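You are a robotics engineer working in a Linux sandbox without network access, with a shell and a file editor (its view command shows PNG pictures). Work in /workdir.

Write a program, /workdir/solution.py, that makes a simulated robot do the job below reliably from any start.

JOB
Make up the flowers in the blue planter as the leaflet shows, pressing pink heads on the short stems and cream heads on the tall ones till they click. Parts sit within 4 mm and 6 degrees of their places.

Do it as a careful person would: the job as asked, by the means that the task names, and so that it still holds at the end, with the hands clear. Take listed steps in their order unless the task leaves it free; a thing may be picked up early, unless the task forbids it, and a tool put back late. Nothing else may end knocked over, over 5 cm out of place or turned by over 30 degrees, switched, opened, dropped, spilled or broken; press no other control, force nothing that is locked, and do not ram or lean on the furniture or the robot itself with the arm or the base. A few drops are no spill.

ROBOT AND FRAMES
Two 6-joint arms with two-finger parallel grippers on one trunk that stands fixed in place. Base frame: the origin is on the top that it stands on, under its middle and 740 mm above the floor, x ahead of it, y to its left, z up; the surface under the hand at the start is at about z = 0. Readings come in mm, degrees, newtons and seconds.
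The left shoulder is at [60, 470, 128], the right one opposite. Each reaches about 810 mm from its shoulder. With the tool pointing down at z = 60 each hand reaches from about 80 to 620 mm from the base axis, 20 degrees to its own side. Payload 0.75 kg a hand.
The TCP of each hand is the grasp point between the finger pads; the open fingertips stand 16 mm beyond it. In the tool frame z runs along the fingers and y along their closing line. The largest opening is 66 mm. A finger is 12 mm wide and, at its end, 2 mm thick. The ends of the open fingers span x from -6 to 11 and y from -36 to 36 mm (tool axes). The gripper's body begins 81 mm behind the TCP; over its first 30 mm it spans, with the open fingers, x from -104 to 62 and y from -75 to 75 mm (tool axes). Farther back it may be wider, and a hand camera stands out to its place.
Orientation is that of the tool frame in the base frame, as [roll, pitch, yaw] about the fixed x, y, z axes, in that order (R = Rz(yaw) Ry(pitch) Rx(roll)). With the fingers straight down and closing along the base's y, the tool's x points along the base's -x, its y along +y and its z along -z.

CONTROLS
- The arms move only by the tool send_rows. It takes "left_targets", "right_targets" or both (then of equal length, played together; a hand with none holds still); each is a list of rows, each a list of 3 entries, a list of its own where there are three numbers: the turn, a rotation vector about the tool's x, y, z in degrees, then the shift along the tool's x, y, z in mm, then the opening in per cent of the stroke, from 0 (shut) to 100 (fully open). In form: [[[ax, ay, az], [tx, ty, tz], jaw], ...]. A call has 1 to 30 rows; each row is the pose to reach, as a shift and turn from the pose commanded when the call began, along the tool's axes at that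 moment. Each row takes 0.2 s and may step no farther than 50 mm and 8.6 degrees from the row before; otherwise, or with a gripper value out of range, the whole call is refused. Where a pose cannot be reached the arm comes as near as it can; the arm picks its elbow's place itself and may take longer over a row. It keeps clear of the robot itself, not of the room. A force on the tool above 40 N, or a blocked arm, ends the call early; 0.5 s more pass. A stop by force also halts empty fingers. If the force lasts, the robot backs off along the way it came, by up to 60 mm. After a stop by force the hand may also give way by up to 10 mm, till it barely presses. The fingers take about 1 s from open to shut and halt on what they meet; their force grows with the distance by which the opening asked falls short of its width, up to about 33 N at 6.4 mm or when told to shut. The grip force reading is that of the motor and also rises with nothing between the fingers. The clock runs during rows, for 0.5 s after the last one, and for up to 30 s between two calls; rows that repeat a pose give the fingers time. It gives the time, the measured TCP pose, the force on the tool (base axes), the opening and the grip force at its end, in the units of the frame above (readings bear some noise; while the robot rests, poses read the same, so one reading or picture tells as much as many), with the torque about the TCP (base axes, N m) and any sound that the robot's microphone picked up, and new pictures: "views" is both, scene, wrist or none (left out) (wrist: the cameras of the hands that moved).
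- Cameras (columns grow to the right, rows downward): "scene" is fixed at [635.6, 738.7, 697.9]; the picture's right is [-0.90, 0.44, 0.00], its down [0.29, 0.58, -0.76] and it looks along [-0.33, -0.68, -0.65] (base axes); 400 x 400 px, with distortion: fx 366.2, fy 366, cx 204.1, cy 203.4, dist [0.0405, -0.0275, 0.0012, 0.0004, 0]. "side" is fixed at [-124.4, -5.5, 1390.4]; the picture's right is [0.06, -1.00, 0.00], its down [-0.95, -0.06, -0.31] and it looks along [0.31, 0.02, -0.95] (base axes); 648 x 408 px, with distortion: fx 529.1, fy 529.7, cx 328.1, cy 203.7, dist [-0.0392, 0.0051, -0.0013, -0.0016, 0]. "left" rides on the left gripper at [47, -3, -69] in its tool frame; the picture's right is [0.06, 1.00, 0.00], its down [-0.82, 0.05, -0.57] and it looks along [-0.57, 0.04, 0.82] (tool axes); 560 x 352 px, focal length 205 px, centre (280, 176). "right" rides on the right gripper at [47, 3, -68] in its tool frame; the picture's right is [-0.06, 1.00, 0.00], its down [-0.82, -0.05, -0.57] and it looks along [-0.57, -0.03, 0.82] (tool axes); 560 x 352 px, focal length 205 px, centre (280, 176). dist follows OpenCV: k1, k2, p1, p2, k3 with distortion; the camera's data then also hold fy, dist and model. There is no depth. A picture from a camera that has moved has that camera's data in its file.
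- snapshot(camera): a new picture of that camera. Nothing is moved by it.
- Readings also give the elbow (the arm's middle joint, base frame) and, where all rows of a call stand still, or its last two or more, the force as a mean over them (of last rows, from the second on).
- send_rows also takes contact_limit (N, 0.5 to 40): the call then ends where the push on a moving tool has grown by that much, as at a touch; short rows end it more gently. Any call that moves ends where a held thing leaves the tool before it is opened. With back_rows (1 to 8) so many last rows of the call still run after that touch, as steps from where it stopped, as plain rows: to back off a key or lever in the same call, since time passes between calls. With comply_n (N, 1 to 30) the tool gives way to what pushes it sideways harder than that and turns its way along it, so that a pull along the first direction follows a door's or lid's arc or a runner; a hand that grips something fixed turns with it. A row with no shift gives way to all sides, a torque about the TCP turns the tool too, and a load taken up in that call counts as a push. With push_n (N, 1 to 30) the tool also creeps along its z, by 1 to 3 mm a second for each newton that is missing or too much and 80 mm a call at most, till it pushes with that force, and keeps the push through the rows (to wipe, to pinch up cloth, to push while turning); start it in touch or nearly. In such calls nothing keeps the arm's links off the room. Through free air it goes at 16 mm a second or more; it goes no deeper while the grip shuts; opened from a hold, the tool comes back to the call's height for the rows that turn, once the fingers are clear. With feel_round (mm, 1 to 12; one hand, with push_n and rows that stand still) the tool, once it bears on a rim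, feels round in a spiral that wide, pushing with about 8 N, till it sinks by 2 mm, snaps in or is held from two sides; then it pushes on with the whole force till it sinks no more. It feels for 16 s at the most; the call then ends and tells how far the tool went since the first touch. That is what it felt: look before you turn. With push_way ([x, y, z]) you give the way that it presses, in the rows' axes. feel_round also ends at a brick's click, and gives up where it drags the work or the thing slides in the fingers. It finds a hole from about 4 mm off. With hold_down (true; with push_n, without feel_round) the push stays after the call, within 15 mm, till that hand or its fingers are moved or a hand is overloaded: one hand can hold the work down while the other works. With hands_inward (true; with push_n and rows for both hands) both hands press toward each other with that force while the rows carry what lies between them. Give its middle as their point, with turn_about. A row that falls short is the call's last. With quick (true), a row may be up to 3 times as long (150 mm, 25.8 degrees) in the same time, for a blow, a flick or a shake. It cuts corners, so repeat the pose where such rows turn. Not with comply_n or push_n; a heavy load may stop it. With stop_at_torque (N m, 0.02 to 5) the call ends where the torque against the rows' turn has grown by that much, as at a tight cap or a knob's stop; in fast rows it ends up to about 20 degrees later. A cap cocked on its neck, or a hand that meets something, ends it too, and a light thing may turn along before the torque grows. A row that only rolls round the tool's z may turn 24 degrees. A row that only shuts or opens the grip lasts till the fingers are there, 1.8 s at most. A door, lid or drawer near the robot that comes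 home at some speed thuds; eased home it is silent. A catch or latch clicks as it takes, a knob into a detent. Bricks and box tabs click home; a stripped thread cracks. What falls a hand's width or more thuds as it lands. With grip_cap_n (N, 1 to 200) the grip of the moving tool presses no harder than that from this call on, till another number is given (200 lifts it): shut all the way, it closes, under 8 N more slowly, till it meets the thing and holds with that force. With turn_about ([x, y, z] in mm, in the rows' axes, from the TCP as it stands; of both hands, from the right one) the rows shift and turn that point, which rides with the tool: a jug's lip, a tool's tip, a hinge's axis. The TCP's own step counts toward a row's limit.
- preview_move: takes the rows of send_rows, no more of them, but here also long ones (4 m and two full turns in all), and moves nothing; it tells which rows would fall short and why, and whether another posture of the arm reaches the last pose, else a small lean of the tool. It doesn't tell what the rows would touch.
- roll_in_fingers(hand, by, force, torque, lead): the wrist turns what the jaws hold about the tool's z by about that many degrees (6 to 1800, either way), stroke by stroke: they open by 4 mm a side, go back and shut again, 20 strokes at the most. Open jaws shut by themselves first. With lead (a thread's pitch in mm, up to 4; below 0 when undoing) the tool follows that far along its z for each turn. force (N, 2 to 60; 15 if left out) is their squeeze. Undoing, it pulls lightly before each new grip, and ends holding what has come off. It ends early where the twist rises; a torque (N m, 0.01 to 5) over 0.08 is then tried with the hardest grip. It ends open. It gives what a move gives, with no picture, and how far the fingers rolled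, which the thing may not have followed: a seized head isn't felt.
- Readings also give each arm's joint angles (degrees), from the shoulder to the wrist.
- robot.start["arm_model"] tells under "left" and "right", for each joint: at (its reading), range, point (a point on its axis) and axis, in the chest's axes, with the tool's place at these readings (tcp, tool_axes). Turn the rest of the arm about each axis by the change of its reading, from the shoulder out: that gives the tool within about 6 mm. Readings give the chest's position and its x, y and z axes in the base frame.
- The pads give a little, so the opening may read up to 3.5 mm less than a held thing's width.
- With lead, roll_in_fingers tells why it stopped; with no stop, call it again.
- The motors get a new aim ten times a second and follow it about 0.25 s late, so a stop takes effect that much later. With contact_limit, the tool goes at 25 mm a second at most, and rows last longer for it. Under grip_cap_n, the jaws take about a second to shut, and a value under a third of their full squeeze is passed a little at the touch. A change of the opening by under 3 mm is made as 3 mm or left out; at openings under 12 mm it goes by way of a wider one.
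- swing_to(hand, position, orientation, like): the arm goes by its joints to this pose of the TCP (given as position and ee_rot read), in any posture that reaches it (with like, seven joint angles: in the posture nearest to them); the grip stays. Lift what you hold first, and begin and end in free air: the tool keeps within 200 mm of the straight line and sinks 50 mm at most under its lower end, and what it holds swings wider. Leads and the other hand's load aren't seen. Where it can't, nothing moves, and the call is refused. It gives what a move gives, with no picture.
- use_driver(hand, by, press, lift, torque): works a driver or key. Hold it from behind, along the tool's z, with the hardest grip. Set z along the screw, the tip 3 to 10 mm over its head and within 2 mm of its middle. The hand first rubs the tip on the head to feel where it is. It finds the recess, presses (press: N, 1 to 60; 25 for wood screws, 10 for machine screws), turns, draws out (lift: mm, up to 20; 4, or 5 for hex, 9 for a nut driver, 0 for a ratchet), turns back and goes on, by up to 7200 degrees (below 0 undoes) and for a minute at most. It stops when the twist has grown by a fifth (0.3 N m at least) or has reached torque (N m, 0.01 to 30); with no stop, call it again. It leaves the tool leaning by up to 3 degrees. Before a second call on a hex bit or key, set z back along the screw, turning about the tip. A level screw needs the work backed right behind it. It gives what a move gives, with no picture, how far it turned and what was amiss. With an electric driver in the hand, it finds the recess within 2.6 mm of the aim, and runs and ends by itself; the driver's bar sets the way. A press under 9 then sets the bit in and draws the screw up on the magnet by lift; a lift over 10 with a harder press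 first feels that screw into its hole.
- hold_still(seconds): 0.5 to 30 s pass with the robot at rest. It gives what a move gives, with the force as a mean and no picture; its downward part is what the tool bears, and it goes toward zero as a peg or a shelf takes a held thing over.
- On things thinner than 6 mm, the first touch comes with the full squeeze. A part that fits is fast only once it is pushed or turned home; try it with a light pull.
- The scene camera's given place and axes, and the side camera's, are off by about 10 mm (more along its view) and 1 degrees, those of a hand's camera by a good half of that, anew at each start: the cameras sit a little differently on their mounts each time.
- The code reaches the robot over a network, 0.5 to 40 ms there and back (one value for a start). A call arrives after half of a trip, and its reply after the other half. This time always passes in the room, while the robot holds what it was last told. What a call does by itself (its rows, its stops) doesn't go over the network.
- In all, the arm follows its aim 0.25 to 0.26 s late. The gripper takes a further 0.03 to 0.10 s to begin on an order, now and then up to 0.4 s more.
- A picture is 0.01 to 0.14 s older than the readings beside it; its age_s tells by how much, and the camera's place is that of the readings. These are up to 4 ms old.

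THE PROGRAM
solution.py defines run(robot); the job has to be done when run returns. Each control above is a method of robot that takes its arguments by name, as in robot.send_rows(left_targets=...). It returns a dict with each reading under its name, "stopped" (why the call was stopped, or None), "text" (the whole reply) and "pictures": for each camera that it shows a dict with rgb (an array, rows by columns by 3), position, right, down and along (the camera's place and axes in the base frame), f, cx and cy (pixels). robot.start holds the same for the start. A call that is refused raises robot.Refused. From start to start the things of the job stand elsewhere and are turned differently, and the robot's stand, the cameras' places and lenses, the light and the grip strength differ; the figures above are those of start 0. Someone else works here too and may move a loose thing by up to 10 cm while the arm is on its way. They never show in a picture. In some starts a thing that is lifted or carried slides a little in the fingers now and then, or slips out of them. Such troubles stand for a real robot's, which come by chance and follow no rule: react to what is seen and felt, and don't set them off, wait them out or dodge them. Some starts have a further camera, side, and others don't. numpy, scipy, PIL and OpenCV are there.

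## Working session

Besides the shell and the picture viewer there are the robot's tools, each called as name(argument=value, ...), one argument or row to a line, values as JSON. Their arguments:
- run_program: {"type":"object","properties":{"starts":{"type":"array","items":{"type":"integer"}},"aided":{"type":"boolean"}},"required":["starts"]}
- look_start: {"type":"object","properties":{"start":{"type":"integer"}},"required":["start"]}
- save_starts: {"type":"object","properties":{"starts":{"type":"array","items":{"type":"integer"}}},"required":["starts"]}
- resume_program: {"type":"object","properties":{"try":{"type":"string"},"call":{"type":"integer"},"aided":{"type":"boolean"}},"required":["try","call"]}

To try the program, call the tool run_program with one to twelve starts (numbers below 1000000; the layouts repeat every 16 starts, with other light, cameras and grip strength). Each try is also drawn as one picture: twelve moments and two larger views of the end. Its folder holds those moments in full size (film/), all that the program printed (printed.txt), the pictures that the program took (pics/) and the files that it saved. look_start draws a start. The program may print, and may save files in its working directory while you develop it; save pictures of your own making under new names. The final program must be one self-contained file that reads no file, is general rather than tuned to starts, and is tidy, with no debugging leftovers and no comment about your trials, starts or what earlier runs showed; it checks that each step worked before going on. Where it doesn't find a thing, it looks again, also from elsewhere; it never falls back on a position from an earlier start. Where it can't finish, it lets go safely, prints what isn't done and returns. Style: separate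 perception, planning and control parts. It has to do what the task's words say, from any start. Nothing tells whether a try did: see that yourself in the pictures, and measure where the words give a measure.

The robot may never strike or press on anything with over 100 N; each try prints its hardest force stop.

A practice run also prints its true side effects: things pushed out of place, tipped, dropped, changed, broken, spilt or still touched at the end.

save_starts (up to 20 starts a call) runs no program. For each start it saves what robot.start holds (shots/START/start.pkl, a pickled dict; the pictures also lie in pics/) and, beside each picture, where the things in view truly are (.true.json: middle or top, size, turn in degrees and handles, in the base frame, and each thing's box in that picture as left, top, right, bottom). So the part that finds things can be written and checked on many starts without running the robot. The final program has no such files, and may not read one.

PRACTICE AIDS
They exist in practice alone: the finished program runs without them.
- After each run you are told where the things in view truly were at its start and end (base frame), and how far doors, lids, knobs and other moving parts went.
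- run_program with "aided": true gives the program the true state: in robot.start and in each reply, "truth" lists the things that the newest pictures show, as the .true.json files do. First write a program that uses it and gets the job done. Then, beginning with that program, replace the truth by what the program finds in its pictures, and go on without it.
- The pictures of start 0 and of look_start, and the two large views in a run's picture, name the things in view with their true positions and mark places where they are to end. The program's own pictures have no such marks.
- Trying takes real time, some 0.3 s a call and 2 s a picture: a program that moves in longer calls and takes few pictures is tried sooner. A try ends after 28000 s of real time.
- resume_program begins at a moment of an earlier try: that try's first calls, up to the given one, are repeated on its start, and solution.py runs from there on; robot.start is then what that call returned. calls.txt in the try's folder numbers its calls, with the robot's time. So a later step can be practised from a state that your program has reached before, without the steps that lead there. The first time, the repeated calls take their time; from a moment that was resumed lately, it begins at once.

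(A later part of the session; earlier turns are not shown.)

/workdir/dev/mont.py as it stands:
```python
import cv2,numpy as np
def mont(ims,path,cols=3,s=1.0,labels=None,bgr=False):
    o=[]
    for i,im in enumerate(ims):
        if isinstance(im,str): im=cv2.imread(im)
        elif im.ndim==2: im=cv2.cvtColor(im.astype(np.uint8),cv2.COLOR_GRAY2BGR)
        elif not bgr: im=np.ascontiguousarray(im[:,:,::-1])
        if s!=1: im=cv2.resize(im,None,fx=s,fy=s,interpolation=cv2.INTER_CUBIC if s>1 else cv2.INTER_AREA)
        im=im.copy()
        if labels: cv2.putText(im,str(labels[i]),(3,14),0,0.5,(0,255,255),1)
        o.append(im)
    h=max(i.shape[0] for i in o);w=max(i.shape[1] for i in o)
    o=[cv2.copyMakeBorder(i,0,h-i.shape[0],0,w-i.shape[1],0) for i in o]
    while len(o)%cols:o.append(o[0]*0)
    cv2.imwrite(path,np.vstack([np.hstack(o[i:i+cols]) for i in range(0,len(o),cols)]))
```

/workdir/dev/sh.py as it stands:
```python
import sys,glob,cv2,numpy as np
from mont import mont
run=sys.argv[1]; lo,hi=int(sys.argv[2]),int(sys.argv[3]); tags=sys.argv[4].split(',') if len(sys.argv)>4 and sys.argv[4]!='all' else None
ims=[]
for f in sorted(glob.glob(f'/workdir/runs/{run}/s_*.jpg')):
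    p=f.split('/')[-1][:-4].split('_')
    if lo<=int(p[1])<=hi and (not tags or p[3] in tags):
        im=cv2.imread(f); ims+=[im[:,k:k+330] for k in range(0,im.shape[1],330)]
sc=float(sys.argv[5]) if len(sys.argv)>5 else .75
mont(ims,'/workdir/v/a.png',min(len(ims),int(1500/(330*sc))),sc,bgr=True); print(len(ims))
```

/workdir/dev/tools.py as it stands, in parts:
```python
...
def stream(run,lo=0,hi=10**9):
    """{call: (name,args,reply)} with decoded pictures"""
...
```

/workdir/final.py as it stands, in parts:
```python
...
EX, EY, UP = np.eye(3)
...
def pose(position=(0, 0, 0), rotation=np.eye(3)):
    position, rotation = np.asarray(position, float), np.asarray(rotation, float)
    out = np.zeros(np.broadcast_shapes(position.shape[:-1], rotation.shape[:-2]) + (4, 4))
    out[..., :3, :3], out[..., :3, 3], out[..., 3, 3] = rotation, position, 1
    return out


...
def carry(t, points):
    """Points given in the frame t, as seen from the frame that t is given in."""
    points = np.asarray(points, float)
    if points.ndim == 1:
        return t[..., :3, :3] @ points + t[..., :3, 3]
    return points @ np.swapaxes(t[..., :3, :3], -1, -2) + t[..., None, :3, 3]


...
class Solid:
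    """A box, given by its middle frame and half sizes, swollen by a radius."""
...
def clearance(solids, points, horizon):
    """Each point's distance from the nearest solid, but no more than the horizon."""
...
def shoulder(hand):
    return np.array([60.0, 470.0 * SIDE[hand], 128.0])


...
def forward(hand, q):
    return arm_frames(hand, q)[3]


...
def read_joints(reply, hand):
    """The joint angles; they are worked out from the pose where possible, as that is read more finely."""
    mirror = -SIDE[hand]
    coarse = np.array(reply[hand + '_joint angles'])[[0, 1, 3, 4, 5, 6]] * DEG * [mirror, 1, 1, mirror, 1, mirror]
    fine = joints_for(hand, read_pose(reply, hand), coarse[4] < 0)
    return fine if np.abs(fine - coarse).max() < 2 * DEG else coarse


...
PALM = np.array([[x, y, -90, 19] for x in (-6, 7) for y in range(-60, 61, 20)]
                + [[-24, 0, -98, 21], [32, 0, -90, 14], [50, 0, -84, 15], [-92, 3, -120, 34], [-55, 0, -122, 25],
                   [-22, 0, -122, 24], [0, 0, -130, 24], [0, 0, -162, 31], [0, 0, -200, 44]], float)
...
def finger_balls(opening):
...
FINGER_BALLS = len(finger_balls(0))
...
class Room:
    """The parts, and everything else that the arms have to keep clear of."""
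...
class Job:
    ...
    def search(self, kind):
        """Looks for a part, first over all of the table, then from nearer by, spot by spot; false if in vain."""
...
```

```bash
cd /workdir && python dev/t57.py | sed -n 3p | cut -c200-; awk '$1>=1335 && $1<=1479' runs/039_start5009/out.txt | grep -v "   off\| move " | cut -c1-150 | sed -n '1,200p' | awk '{printf "%s | ", $0; if (NR%2==0) print ""}' | tr -s ' ' | tail -75; cd dev; python sh.py 039_start5009 1375 1480 all 0.6
```

```text
 -0.2 -0.1 -0.1 -0.1 -0.1 -0.1 -0.1 -0.1 -0.1 -0.1 0.0 -0.0 -0.0 0.1 0.1 0.1 0.1 0.2 0.2 0.2 0.3 0.4 0.4 0.5 3.1*
1335 viewpoint right [117. -67. 6.] | 1336 gauge [0.94 94 0.99] [1 58 0.97] | 
1336 goal [233.9 74.5 186.1] change [-0. 1.3 -0.5] sd 0.54 tilt [ 4.8 -5. ] | 1338 creep [ 0.5 -2.7 -2.6] [ 2.1 -4.8 2.1] | 
1339 creep [ 0.4 -2.8 -2.6] [ 1.4 -0.6 -0.7] | 1340 creep [ 0.5 -2.8 -2.7] [ 0.8 -0.2 -0.1] | 
1341 creep [ 0.5 -2.6 -2.9] [-0.4 1.6 -2.4] | 1342 creep [ 0.7 -1.7 -4. ] [-0.7 3.8 -1.5] | 
1343 creep [ 0.5 -0.4 -5.7] [-1.5 3.7 -1.3] | 1344 creep [-0.4 1.2 -6.2] [-1.5 1.8 1.4] | 
1345 creep [-0.3 2. -5.8] [ 1. -0.6 2.1] | 1346 creep [-0.2 1.6 -4.7] [ 0. -0.4 2.6] | 
1347 creep [ 0.21 0.67 -1.01] [ 0.3 -1.7 2.1] | 1348 creep [0.11 0.5 0.99] [ 1.8 -1.3 1.6] | 
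1349 gauge [0.8 102 0.99] [0.98 60 0.97] | 1349 goal [233.9 74.5 185.9] change [ 0. 0.05 -0.24] sd 0.53 tilt [0.3 1.9] | 
1349 creep [ 0.1 0.5 -6.3] [ 1.8 -1.3 1.6] | 1350 creep [ 0.5 0.2 -4.5] [ 0.4 -2.2 2.7] | 
1351 creep [ 0.5 0.2 -4.3] [ 0.7 -2.1 2. ] | 1352 creep [ 0.4 0.5 -4.1] [ 0.6 -2.2 1.8] | 
1353 creep [ 0.1 0.2 -2.6] [ 0.9 -2.8 4.2] | 1354 creep [-0.1 0.2 -2.5] [ 0.4 -2. 3.7] | 
1355 creep [-0.3 1.3 -1.9] [ 0.6 -1.6 6.5] | 1356 creep [-0.4 1.2 -1.8] [ 1.3 -2.4 4.9] | 
1357 creep [-0.9 0.5 -1.1] [ 0.8 -3.8 7.7] | 1358 creep [-1.3 0.5 -1. ] [ 1.3 -3.7 8.5] | 
1359 creep [-0.89 -0.5 -0.82] [ 0.3 -4.5 8.6] | 1360 creep [-0.8 -0.8 -0.82] [ 1. -4.2 8.6] | 
1361 creep [-0.7 -1.3 -0.7] [ 2.1 -3.6 9.6] | 1362 creep [ 0.3 -0.95 -0.94] [ 1. -1. 6.3] | 
1363 creep [ 0.3 -0.85 -0.94] [ 1. -0.3 5.7] | 1364 creep [ 0.4 -0.8 -1. ] [0.2 0.5 3.8] | 
1365 creep [ 0.4 -0.8 -1. ] [-0.2 -0.2 4.3] | 1366 creep [ 0.5 -0.7 -1. ] [-0.4 3.4 2.5] | 
1367 creep [ 0.5 -0.6 -1.1] [-1.5 2.1 2.2] | 1368 creep [ 0.5 -0.4 -1.1] [-0.2 3.3 3.5] | 
1369 creep [ 0.28 0.47 -0.87] [-0.6 2.9 4.1] | 1370 creep [ 0.2 1. -0.9] [-0.3 0.2 3.5] | 
1371 creep [-0. 1.1 -1. ] [ 0.4 -0.4 5.3] | 1372 creep [-0. 1.4 -0.9] [-0.2 -0.7 6.7] | 
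1373 creep [-0.5 1.6 -0.6] [ 1.2 -4.2 11.2] | 1374 creep [-0.32 0.97 -0.55] [ 0.5 -3.6 11.4] | 
1375 creep [-0.63 0.57 -0.65] [ 0.2 -4. 11.2] | 1376 creep [-0.64 0.37 -0.65] [ 1.3 -3.4 11.4] | 
1377 creep [-0.54 0.24 -0.68] [ 1.1 -3.7 12.2] | 1378 creep [-0.69 0.25 -0.62] [ 1.7 -3.3 13.3] | 
1381 SAMPLE half 1.67 | 1382 creep [ 1. -4.9 -15.7] [ 0.7 -3.3 0.5] | 
1383 creep [ 0.9 -4.9 -15.8] [-0.9 0.4 -2. ] | 1384 creep [ 0.9 -3.8 -17.9] [-1.4 1.9 -3.2] | 
1385 creep [ 0.4 -2.9 -20.2] [-1.1 3.4 -2. ] | 1386 creep [ 0.1 -0.9 -21.9] [ 0. 3.9 -1.8] | 
1387 creep [ -0.1 -0.2 -22.2] [-1.4 2.8 -0.4] | 1388 creep [ -0.6 1.1 -22.5] [0.1 1.2 0.6] | 
1389 creep [ -0.6 0.9 -20.7] [ 0.1 -0.4 2. ] | 1390 creep [ -0.5 1. -17.7] [1.1 0.1 0.7] | 
1391 creep [ -0.2 0.7 -16.4] [ 0.5 -1.7 1.7] | 1392 creep [ 0.2 0.6 -14.3] [ 1.2 -1.3 1.8] | 
1393 creep [ 0.3 0.4 -11.9] [ 0.7 -0.7 1.6] | 1394 creep [ 0.4 -0.2 -9.2] [ 0.8 -0.9 2.4] | 
1395 creep [ 0.5 0.1 -7.8] [ 0.6 -0.7 1.7] | 1396 creep [ 0.2 0.5 -6.8] [ 0.2 -0.7 2. ] | 
1397 creep [ 0.6 0.1 -3.5] [ 1.3 -1. 1. ] | 1398 creep [ 0.7 0. -1.9] [ 0. -0.8 1.1] | 
1399 creep [ 0.48 -0.04 -0.01] [ 0.3 -0.5 2.7] | 1400 gauge [0.81 102 0.55] None | 
1400 creep [ 0.5 -0. -7. ] [ 0.3 -0.5 2.7] | 1401 creep [ 0.3 0.1 -6.7] [-0.3 -1.4 0.5] | 
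1402 creep [ 0.2 0.7 -5.9] [-0.6 -0.5 2.2] | 1403 creep [ 0.4 -0.2 -3.2] [ 0.6 -1.4 2.5] | 
1404 creep [ 0.2 -0.1 -3.2] [-0.4 -0.1 2.2] | 1405 creep [-0.3 -0.4 -1.6] [-0.2 -1.5 2.2] | 
1406 creep [-0.3 -0.4 -1.4] [ 1. -2. 2.] | 1407 creep [-0.5 -0.1 -1.1] [ 0.3 -1. 2.1] | 
1408 creep [-0.77 0.14 -0.75] [-0.4 -0.9 3. ] | 1409 creep [-1. 0.38 -0.77] [-0.3 -0.9 4.1] | 
1410 creep [-1.6 1.1 -0.7] [ 0.1 -0.6 6.2] | 1411 creep [-2.1 1.2 -0.5] [ 1.4 -3.4 9.6] | 
1411 press 6.9 2 | 1412 press 5.6 2 | 
1413 press 11.6 2.3 | 1414 press 15.9 2.5 | 
1415 press 17.3 2.7 | 1416 press 22.7 3.1 | 
1417 press 26.5 3.7 | 1418 press 29.3 3.8 | 
1419 press 32.4 3.7 | 1420 ! send_rows {'stopped': 'stopped in row 2 (left hand): the force on the tool passed its limit at 44 N (the readings are from after the stop); | 
1425 gauge [0.83 100 0.6] None | 1426 creep [ 2.3 -3. -15.7] [ 2. -5.1 1.1] | 
1427 creep [ 2.4 -3. -15.9] [-0.7 -0.3 -1.3] | 1428 creep [ 2.5 -2.8 -16.1] [-1.2 0.6 -2.5] | 
1429 creep [ 1.3 -1.3 -19.3] [-1.3 3.6 -2.2] | 1430 creep [ -0.5 -1.4 -20.1] [-0.9 3.2 -1.9] | 
1431 creep [ -0.6 -1.1 -20.8] [-1.3 3.7 -2.7] | 1432 creep [ -0.6 -0.7 -21.8] [-2.5 4.6 -2.2] | 
1433 creep [ -0.6 -0.5 -22. ] [-2. 2.1 -1.3] | 1434 creep [ -0.1 -0. -22.2] [-1.1 4. -0.5] | 
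1435 creep [ -0. 0.1 -22.3] [ 0. 1.7 -0.5] | 1436 creep [ -0.1 0.8 -22.6] [-0.6 1.4 2. ] | 
1437 creep [ -0.2 1.1 -22.5] [-0.1 -1.3 1.7] | 1438 creep [ -0.2 1.2 -22.3] [ 0.6 -0.3 2.8] | 
1439 creep [ -0. 0.1 -19.8] [ 1.1 -2.7 2.3] | 1440 creep [ 0.2 0.4 -18.5] [ 0.6 -1.9 1.6] | 
1441 creep [ 0.1 0.7 -17.5] [ 0.9 -1.4 2. ] | 1442 creep [ 0.1 0.6 -17.1] [ 1.6 -2. 1.1] | 
1443 creep [ 0.3 0.3 -15.5] [ 1. -3.1 2. ] | 1444 creep [ 0.3 0.2 -14.8] [ 0.9 -1.2 2.1] | 
1445 creep [ 0.7 -0.2 -12.7] [ 0.2 -2.4 2.2] | 1446 creep [ 0.7 -0.3 -12.5] [ 0.9 -1.1 1.4] | 
1447 creep [ 0.6 0.1 -12.3] [ 0. -1.7 2.3] | 1448 creep [ 0.2 -0.2 -11.9] [ 0.4 -2.1 2.1] | 
1449 creep [ -0.1 0.1 -11.4] [-0.5 -1.7 1.7] | 1450 creep [-0. -0. -9.3] [ 0.2 -1.2 1.3] | 
1451 creep [-0.1 0.2 -8.9] [-0.3 -1.8 1.3] | 1452 creep [-0. 0.4 -8.4] [ 0.2 -1.4 1.6] | 
1453 creep [-0.7 0.3 -7.4] [-0.3 -1.9 2.5] | 1454 creep [-0.5 -0.3 -5.9] [ 1. -1.7 2. ] | 
1455 creep [-0.5 -0.4 -5.7] [ 1.1 -1.2 2.6] | 1456 creep [-0.7 -0.6 -4.2] [ 0.8 -1.2 0.8] | 
1457 creep [-0.7 -0.7 -4. ] [ 1. -1.1 1.6] | 1458 creep [-0.5 -0.6 -3.9] [-0.6 0.5 0.7] | 
1459 creep [-0.4 -0.5 -3.8] [-0.6 1.2 1.1] | 1460 creep [ 0.1 -0.2 -3.9] [0.5 0.4 0.6] | 
1461 creep [ 0.3 0.5 -3.9] [-0.7 -0.4 1.4] | 1462 creep [ 0.3 0.4 -1.9] [ 0. -0.8 1.5] | 
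1463 creep [ 0.29 0.21 -0.47] [ 0.1 -1.4 1.3] | 1463 press 3 2 | 
1464 press 5.2 3.6 | 1465 press 10.3 3.8 | 
1466 press 13 3.8 | 1467 press 14.5 3.9 | 
1468 press 21.7 4 | 1469 press 22.9 4.2 | 
1470 press 26 4.3 | 1471 press 32.3 4.3 | 
1472 press 34.2 4.7 | 1473 press 37.1 4.8 | 
1474 ! send_rows {'stopped': 'stopped in row 2 (left hand): the force on the tool passed its limit at 44 N (the readings are from after the stop); | 1479 shows cream head 0.63 128 [0.6 2.2 1.8] | 
1479 STEP cream head 10 t=2087 cpu=124 mb=443 | 1479 PICK cream head [270. 424. 22.] left 0.2 5.8 handover | 
5
```

View /workdir/v/a.png

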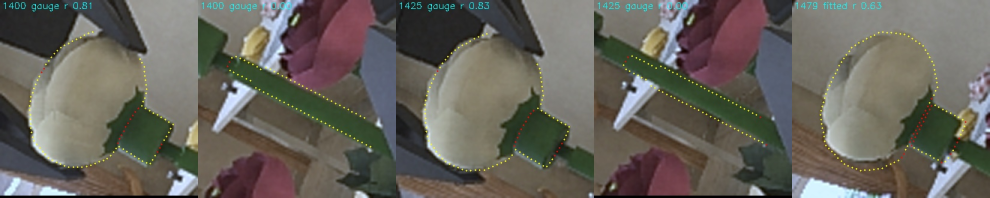

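```bash
cd /workdir && cat > dev/t58.py <<'E'
import glob,re,sys,numpy as np
for f in sorted(glob.glob('/workdir/runs/03*/out.txt')+glob.glob('/workdir/runs/029*/out.txt')):
    L=open(f).read().split('\n'); i=0; out=[]
    while i<len(L):
        if ' press ' in L[i]:
            seq=[];snap=False;stop='';j=i
            while j<len(L) and (' press ' in L[j] or '! send_rows' in L[j]):
                if ' press ' in L[j] and not snap: seq.append(tuple(map(float,L[j].split()[-2:])))
                snap|='snap' in L[j]
                m=re.search(r'limit at (\d+)',L[j]); stop=f'[{m.group(1)}]' if m else stop; j+=1
            if seq and (snap or stop or seq[-1][0]>20): out.append(f"{seq[-1][0]:.0f}@{seq[-1][1]:.1f}{stop}{'' if snap else 'NO'}")
            i=j
        else: i+=1
    if out: print(f.split('/')[-2],' '.join(out))
E
python dev/t58.py
```

```text
029_start12 18@5.0 25@4.7 24@4.8 16@4.8 26@4.4
029_start2 24@4.9 24@5.5 24@5.0 21@4.7 17@6.0 20@4.7 19@6.5
030_start17 16@6.3 20@4.8 16@7.7 22@7.0 17@5.0 19@7.5 14@5.4
030_start19 17@5.8 21@5.8 22@4.9 12@5.6 24@5.5 13@6.8 16@5.3
030_start20 13@6.6 14@5.6 14@5.8 18@7.4 26@5.2 34@8.3[40] 18@7.1
030_start22 13@5.3 21@7.0 19@4.9 16@4.8 17@4.7 15@6.8 17@4.5
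030_start23 16@6.9 21@5.5 21@4.5 23@7.0 22@5.5 16@5.0 15@4.7
030_start28 23@5.1 25@4.7 20@6.8 31@7.7 22@5.3 22@4.6 22@4.4
031_start19 17@5.5 17@5.1 14@6.3 20@4.5 12@4.9 23@5.7 14@5.0
031_start20 13@6.6 17@5.1 14@5.2 20@6.6 24@4.8 21@5.0 18@6.7
031_start21 18@6.1 28@4.7 24@5.5 27@5.4 14@6.8 13@6.4 14@5.4
031_start29 19@7.2 26@5.4 17@5.2 16@4.8 12@6.8 14@6.0 14@5.3
031_start30 24@5.4 20@5.4 14@5.9 18@4.5 17@5.4 15@4.6 24@5.2
031_start31 14@4.5 16@6.1 20@4.3 23@4.6 24@5.0 22@4.7 17@4.6
032_start17 14@5.5 20@5.1 13@6.9 19@7.7 20@5.5 22@5.1 15@5.1
032_start24 20@5.3 22@5.4 14@6.2 16@4.8 34@7.4[41]NO 24@7.5 14@5.2 17@4.5
032_start25 16@4.7 33@5.7[43] 15@5.1 18@5.8 26@5.4 16@4.2 20@4.5
032_start26 13@4.7 12@5.9 22@5.8 22@4.8 23@5.3 21@4.7 17@7.2
032_start27 22@7.1 16@7.7 18@7.4 14@5.0 24@5.2 19@6.1 21@7.1
032_start28 20@5.0 18@4.1 21@6.1 18@7.4 19@5.3 22@4.1 20@4.7
034_start32 20@6.0 26@5.0 14@5.3 17@4.9 25@4.9 16@6.8
034_start34 19@5.5 24@4.8 24@5.0 18@6.8 16@6.1 18@7.5 16@5.1
034_start40 18@6.3 21@4.8 20@4.8 15@4.5 18@5.4 22@7.6
034_start43 17@5.9 30@5.4 18@5.0 19@7.5 19@5.2 12@7.4 23@5.6
035_start32 19@6.9 26@5.2 15@5.0 17@4.6 26@5.1 22@5.0 15@7.0
035_start39 26@5.4 20@7.3 23@5.6 24@5.8 26@5.1 21@5.9 18@6.5
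035_start40 20@4.6 20@5.2 16@5.1 20@5.0 13@5.1 14@4.4
035_start45 21@5.5 18@5.5 27@4.9 14@5.3 14@5.7 24@5.7 22@5.4
035_start61 14@5.1 14@5.4 14@6.2 13@7.6 21@7.5 14@6.1 18@7.1
039_start5009 18@4.6 16@4.8 21@6.8 15@4.7 20@4.9 32@3.7[44]NO 37@4.8[44]NO 22@4.6
039_start5014 17@6.7 21@4.1 21@4.5 21@4.7 18@6.3 20@5.0 13@4.5
039_start5019 18@5.0 24@5.3 19@5.4 24@5.3 20@5.3 22@5.1 16@6.1
039_start5020 22@5.7 23@4.9 23@5.0 25@5.2 19@4.6 20@4.9 21@6.7
039_start5023 19@4.6 18@4.1 24@5.2 25@5.0 22@5.4
039_start70005 22@5.9 15@5.3 13@7.3 16@5.4 16@6.9 25@5.3 15@7.1
```

```bash
cd /workdir && grep -n -B32 -A3 "did not get round" runs/039_start70005/out.txt | cut -c1-210 | cut -d- -f2- | tr -s ' '; grep -h "reach" runs/039_start70005/out.txt | cut -c1-200 | head -8; sed -n 1,150p src/g_plan.py
```

```text
576 creep [ 0.2 -0.3 -4.2] [-0.4 -1.7 2.3]
577 creep [-0.3 -0.1 -3.6] [ 0.3 -0.5 2.7]
578 creep [-0.1 -0.3 -2.8] [ 0.1 -1.5 1.5]
579 creep [-0.4 -0.1 -2.5] [0.9 0.2 2.7]
580 creep [-0.6 -0.2 -1.3] [1.5 0.3 3.2]
581 creep [-0.21 0.39 -0.77] [ 1.2 -0.1 4.9]
582 creep [-0.8 0.97 -0.61] [ 1.8 -0.4 8.6]
582 press 6.8 1.9
583 press 8 2.1
584 press 11.4 2.8
585 press 13 2.9
586 press 14.1 3.3
587 press 20.3 4
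588 press 20.4 4.2
589 press 23.4 4.4
590 press 22 5.9
591 ! send_rows {'heard': 'snap'}
591 press 21 8.4
595 shows pink head 0.91 93 [-2.1 2. 0.3]
595 STEP pink head 3 t=968 cpu=87 mb=440
595 PICK pink head [199. 388. 20.] left 0.2 0.6 
595 move right [[-15 -30 100 0 90 0]]
596 off [-0.7 0.7 0.1 1.2 -0.4 -1.2]
596 move left [[-33 -28 116 -2 88 -66] [-3 -10 134 -16 84 154]]
598 off [-0.08 -0.44 0.17 -0.14 -0.43 0.02]
599 confirm pink head 1 109 [ 0.16 -0.33 -0.7 ] [-0.1 -5.5 0. ]
602 confirm pink head 0.96 147 [ 0.88 0.35 -0.81] [ 0.27 -0.67 -0. ]
604 confirm pink head 0.96 179 [ 0.04 -0.1 -0.58] [ 0.4 -1.3 0. ]
604 creep [-4.9 -1.7 -6.3] [1.1 0.2 1.7]
605 creep [-4.3 -1.2 -4.8] [1.7 0.8 2.4]
606 creep [-2.9 -0.7 -3.6] [ 1. -0.4 2.8]
607 ! send_rows {'left hand out of reach, approached as far as the arm can': "row 1 (row 1: the arm would meet the robot's body; short by 4.0 mm and 0.0 degrees)"}
586:610 SETBACK the fingers did not get round the pink head
610 move left [[15 -30 100 0 90 0]]
611 off [-0.07 -0.13 0.47 0.22 0.16 -0.07]
611 move left [[15 -22 121 -7 109 52]]
607    ! send_rows {'left hand out of reach, approached as far as the arm can': "row 1 (row 1: the arm would meet the robot's body; short by 4.0 mm and 0.0 degrees)"}
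733    ! send_rows {'left hand out of reach, approached as far as the arm can': "row 1 (row 1: the arm would meet the robot's body; short by 3.0 mm and 0.0 degrees)"}
from f_room import *
# ======================================================================================
# Planning
# ======================================================================================

PARK, ALOFT = np.array([[15, -30, 100, 0, 90, 0], [15, -30, 65, 0, 80, 0]]) * DEG
GOOD_COST, WORST_COST = 9.0, 40.0
# Finger openings on the way to a part (usual, and where room is tight), and what shut fingers read round it.
OPENING = {'block': (66, 66), 'sprig': (32, 22), 'stem': (30, 20), 'head': (64, 52)}
EMPTY_WIDTH = 0.6
HELD_WIDTH = {'block': (53, 62), 'sprig': (EMPTY_WIDTH, 9), 'stem': (EMPTY_WIDTH, 9), 'head': (35, 46)}
# The stations of a motion, as (back along the fingers, up) from the pose in which the part is gripped.
PICK_WAY = ((70, 0), (30, 0), (0, 0), (0, 25), (0, 60))
PLACE_WAY = ((0, 70), (0, 35), (0, 0), (20, 0), (50, 0))
HANDOVER_WAY = ((60, 0), (0, 0))
AT_PART = 2


def is_held_width(kind, opening):
    least, most = HELD_WIDTH[family(kind)]
    return least <= opening < most


def mirrored(hand, q):
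    """A posture of the left arm, as the same posture of either arm."""
    return q * (SIDE[hand] ** np.array([1, 0, 0, 1, 0, 1]))


def squeeze(gap, least, wanted):
    """A cost that is nothing at the wanted gap, 2 at the least one, and rises steeply below that."""
    share = np.maximum(wanted - gap, 0) / np.subtract(wanted, least)
    return 2 * share ** 2 + 60 * np.maximum(share - 1, 0)


def posture_cost(q):
    """Postures near a joint's end, with a straight wrist or with a long reach are hard to steer."""
    to_limit = np.minimum(q - JOINT_LOW, JOINT_HIGH - q).min(-1)
    reach = np.sin(q[..., 1] + 0.2) + np.sin(q[..., 1] + q[..., 2])
    return squeeze(to_limit, 2 * DEG, 14 * DEG) + squeeze(np.abs(q[..., 4]), 10 * DEG, 30 * DEG) + (reach / 1.8) ** 4


def travel_cost(a, b):
    return norm((a - b) * [1, 1, 1, 0.6, 0.6, 0.4])


class Grip:
    """A way to hold a part: the tool's pose in the part's frame, and what speaks against holding and fitting so."""

    def __init__(self, kind, tool, hold_cost=0.0):
        tilt = np.arccos(np.clip(-tool[2, 2], -1, 1)) / DEG
        self.tool, self.hold_cost = tool, hold_cost
        self.fit_cost = {'block': (tilt / 25) ** 2, 'head': (tilt / 40) ** 3}.get(family(kind), (tilt / 85) ** 2)


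def fouls_part(kind, tool):
    """Whether a hand that grips a part would touch it with its palm, or a sprig's leaves with its fingers."""
    solids = Thing(kind, inverse(tool)).solids()
    fingers = finger_balls(STEM_RADIUS * 2)
    return ((clearance(solids, PALM[:, :3], 70) - PALM[:, 3]).min() < 12
            or kind == 'sprig' and (clearance(solids[1:], fingers[:, :3], 30) - fingers[:, 3]).min() < 0)


@functools.cache
def grips_for(kind, fine=False):
    """Grips by their height on the part, the fingers' angle to it, and how far beyond the TCP it lies."""
    heights, tilts, depths = {'block': ([44], (0, 30), [12]), 'head': ([BOWL_HEIGHT], (0, 180), [4, 10]),
                              'sprig': ([52, 46, 38, 30, 22, 14] if fine else [46, 16], (25, 165), [4, 10]),
                              'stem': ([LENGTH[kind] - 22, 62], (20, 160), [4, 12])}[family(kind)]
    grips = []
    for height, tilt, depth, roll in itertools.product(heights, range(tilts[0], tilts[1] + 1, 10 if fine else 15),
                                                       depths, (0, np.pi)):
        axes = tool_axes(0, tilt * DEG, roll)
        grips.append(Grip(kind, pose(height * UP - axes @ [PAD_MIDDLE, 0, depth], axes), 1.5 * (depth > depths[0])))
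    return [grip for grip in grips if not fouls_part(kind, grip.tool)]


def spins_for(kind, step=15):
    """The turns about its own axis that leave a part as it was."""
    return pose(rotation=axis_turn(2, np.arange(0, 360, 180 if kind == 'block' else step) * DEG))


def stations(tools, way):
    back, up = np.transpose(way)
    return pose(tools[..., None, :3, 3] - back[:, None] * tools[..., None, :3, 2] + up[:, None] * UP,
                tools[..., None, :3, :3])


class Motion:
    """An arm's postures at the stations of a way, with the grip that they are for."""

    def __init__(self, hand, grip, opening, postures, cost):
        self.hand, self.grip, self.opening, self.postures, self.cost = hand, grip, opening, postures, cost


def cheapest(options):
    return min(options, key=lambda option: option.cost, default=None)


class Space:
    """The room as one arm has to mind it."""

    def __init__(self, model, room, solids, shunned):
        self.model, self.room, self.solids, self.shunned = model, room, solids, shunned
        self.body = room.TRUNK[:3] + [Solid(pose(shoulder(model.hand) * [1, 1, 0] + 70 * UP), [0, 0, 70], 88)]

    def gaps(self, q, opening, load=NO_LOAD):
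        """The centres of the arm's balls, and their gaps to what is solid and to the clutter."""
        centres, radii = self.model.balls(q, opening, load)
        hard, soft = np.minimum(centres[..., 2], 90), clearance([self.room.clutter], centres, 90)
        for part, horizon in ((np.s_[:FINGER_BALLS], 50), (np.s_[FINGER_BALLS:HAND_BALLS], 85),
                              (np.s_[HAND_BALLS:ARM_BALLS], 90), (np.s_[ARM_BALLS:], 60)):
            hard[..., part] = np.minimum(hard[..., part], clearance(self.solids, centres[..., part, :], horizon))
        upper_arm = centres[..., ARM_BALLS - len(UPPER_ARM):ARM_BALLS:2, :]
        to_own_arm = norm(centres[..., FINGER_BALLS:HAND_BALLS, None, :] - upper_arm[..., None, :, :]).min(-1) - 60
        hard[..., FINGER_BALLS:HAND_BALLS] = np.minimum(hard[..., FINGER_BALLS:HAND_BALLS], to_own_arm)
        hard -= radii
        # The robot keeps its hand off its body by its own readings; that limit needs little margin.
        as_read = carry(forward(self.model.hand, q), np.vstack([finger_balls(opening), PALM])[:, :3])
        to_body = clearance(self.body, as_read, 80) - radii[:HAND_BALLS] - 13
        hard[..., :HAND_BALLS] = np.minimum(hard[..., :HAND_BALLS], 2.5 * to_body)
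        return centres, hard, soft - radii

    def costs(self, tools, opening, now=None, keep_off=0.0, haste=0.4):
        """Postures and costs for runs of tool poses (..., station, 4, 4), each with the better bend of the wrist."""
        q = np.stack([self.model.joints(tools, flip) for flip in (False, True)], -3)
        cost = posture_cost(q).max(-1) + 99 * (np.abs(np.diff(q, axis=-2)).max((-1, -2), initial=0) > 40 * DEG)
        if now is not None:
            cost += travel_cost(q[..., 0, :], now) * haste
        for bad in self.shunned:
            alike = (np.abs((tools * bad)[..., :3, 1:3].sum(-2)) > np.cos(20 * DEG)).all(-1)
            cost += 3 * (alike & (norm(tools[..., :3, 3] - bad[:3, 3]) < 30)).any(-1)[..., None]
        cost = np.nan_to_num(cost + [0, 0.3], nan=np.inf)
        q = np.where((cost[..., 1] < cost[..., 0])[..., None, None], q[..., 1, :, :], q[..., 0, :, :])
        cost = np.where(np.isnan(q).any((-1, -2)), np.inf, cost.min(-1))
        fingertips = carry(tools, [[PAD_MIDDLE, y * opening / 2, 14] for y in (-1, 1)])
        palm_ends = carry(tools, [[0, -60, -90], [0, 60, -90], [-92, 3, -120], [50, 0, -84]])
        cost[(fingertips[..., 2].min((-1, -2)) < -3) | (palm_ends[..., 2].min((-1, -2)) < 8)] = np.inf
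        open_runs = np.argwhere(cost < WORST_COST)
        for batch in np.array_split(open_runs, len(open_runs) // 200 + 1):
            at = tuple(batch.T)
            _, hard, soft = self.gaps(q[at], opening)
            hard, soft = (np.minimum.reduceat(gap.min(-2), [0, FINGER_BALLS], -1) - keep_off for gap in (hard, soft))
            # The clutter may be no more than a shadow, so it never rules a grip out.
            most = np.maximum([4, 12] - soft * [0, 0.25], 0) + 9 * keep_off
            cost[at] += (squeeze(hard, [0.5, 4], [9, 32]) + np.minimum(squeeze(soft, [-6, 4], [6, 32]), most)).sum(-1)
        return q, cost

    def motions(self, frames, grips, way, opening, now=None, haste=0.4, shut=None, frame_costs=0.0):
        """For each grip, the best motion with the part in one of the frames; the fingers may have to shut so far."""
        tools = frames @ np.array([grip.tool for grip in grips])[:, None]
```

```bash
cd /workdir/dev && cat > t59.py <<'E'
from tools import *
import re
for f in sorted(glob.glob('/workdir/runs/03*/out.txt')):
    run=f.split('/')[-2]
    ev=[(int(l.split()[0]),'left' if 'left hand out' in l else 'right',re.search(r'\(row (\d+).*short by ([\d.]+)',l).groups()) for l in open(f) if "meet the robot's body" in l][:6]
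    if not ev: continue
    S=stream(run,min(e[0] for e in ev)-1,max(e[0] for e in ev))
    for c,h,sh in ev:
        r=S[c][2]; q=read_joints(r,h); op=r[h+'_width']
        B=np.vstack([finger_balls(op),PALM]); P=carry(forward(h,q),B[:,:3])
        own=clearance([Solid(pose(shoulder(h)*[1,1,0]+70*UP),[0,0,70],88)],P,200)-B[:,3]-13; tr=clearance(Room.TRUNK[:3],P,200)-B[:,3]-13
        k=np.minimum(own,tr).argmin()
        print(run,c,h,sh,len(S[c][1][h+'_targets']),f'own {own.min():.1f} trunk {tr.min():.1f} ball {k}/{FINGER_BALLS}',P[k].round(),B[k].round(),'open',op)
E
python t59.py
```

```text
031_start21 971 left ('3', '5.0') 3 own 12.5 trunk 143.0 ball 48/56 [181. 513. 101.] [ 14. -48. -53.  15.] open 64.0
034_start32 1099 left ('1', '4.0') 1 own 12.0 trunk 143.0 ball 49/56 [182. 432.  95.] [ 14.  48. -53.  15.] open 63.7
035_start40 1073 right ('1', '3.0') 1 own 14.2 trunk 143.0 ball 63/56 [ 185. -422.  108.] [  7. -60. -90.  19.] open 29.8
039_start70005 607 left ('1', '4.0') 1 own 15.8 trunk 143.0 ball 44/56 [189. 442.  90.] [-14. -49. -53.  15.] open 64.6
039_start70005 733 left ('1', '3.0') 1 own 14.3 trunk 143.0 ball 44/56 [187. 441.  90.] [-14. -48. -53.  15.] open 63.9
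```

```bash
cd /workdir && ls && wc -l src/*.py
```

```text
bak
dev
final.py
pics
runs
shots
solution.py
src
start0
up.py
v
   297 src/a_geom.py
   130 src/b_parts.py
   171 src/c_calib.py
   197 src/d_fit.py
   374 src/e_find.py
   204 src/f_room.py
   427 src/g_plan.py
   223 src/h_arm.py
   179 src/i_rig.py
   355 src/j_skills.py
   253 src/k_job.py
  2810 total
```

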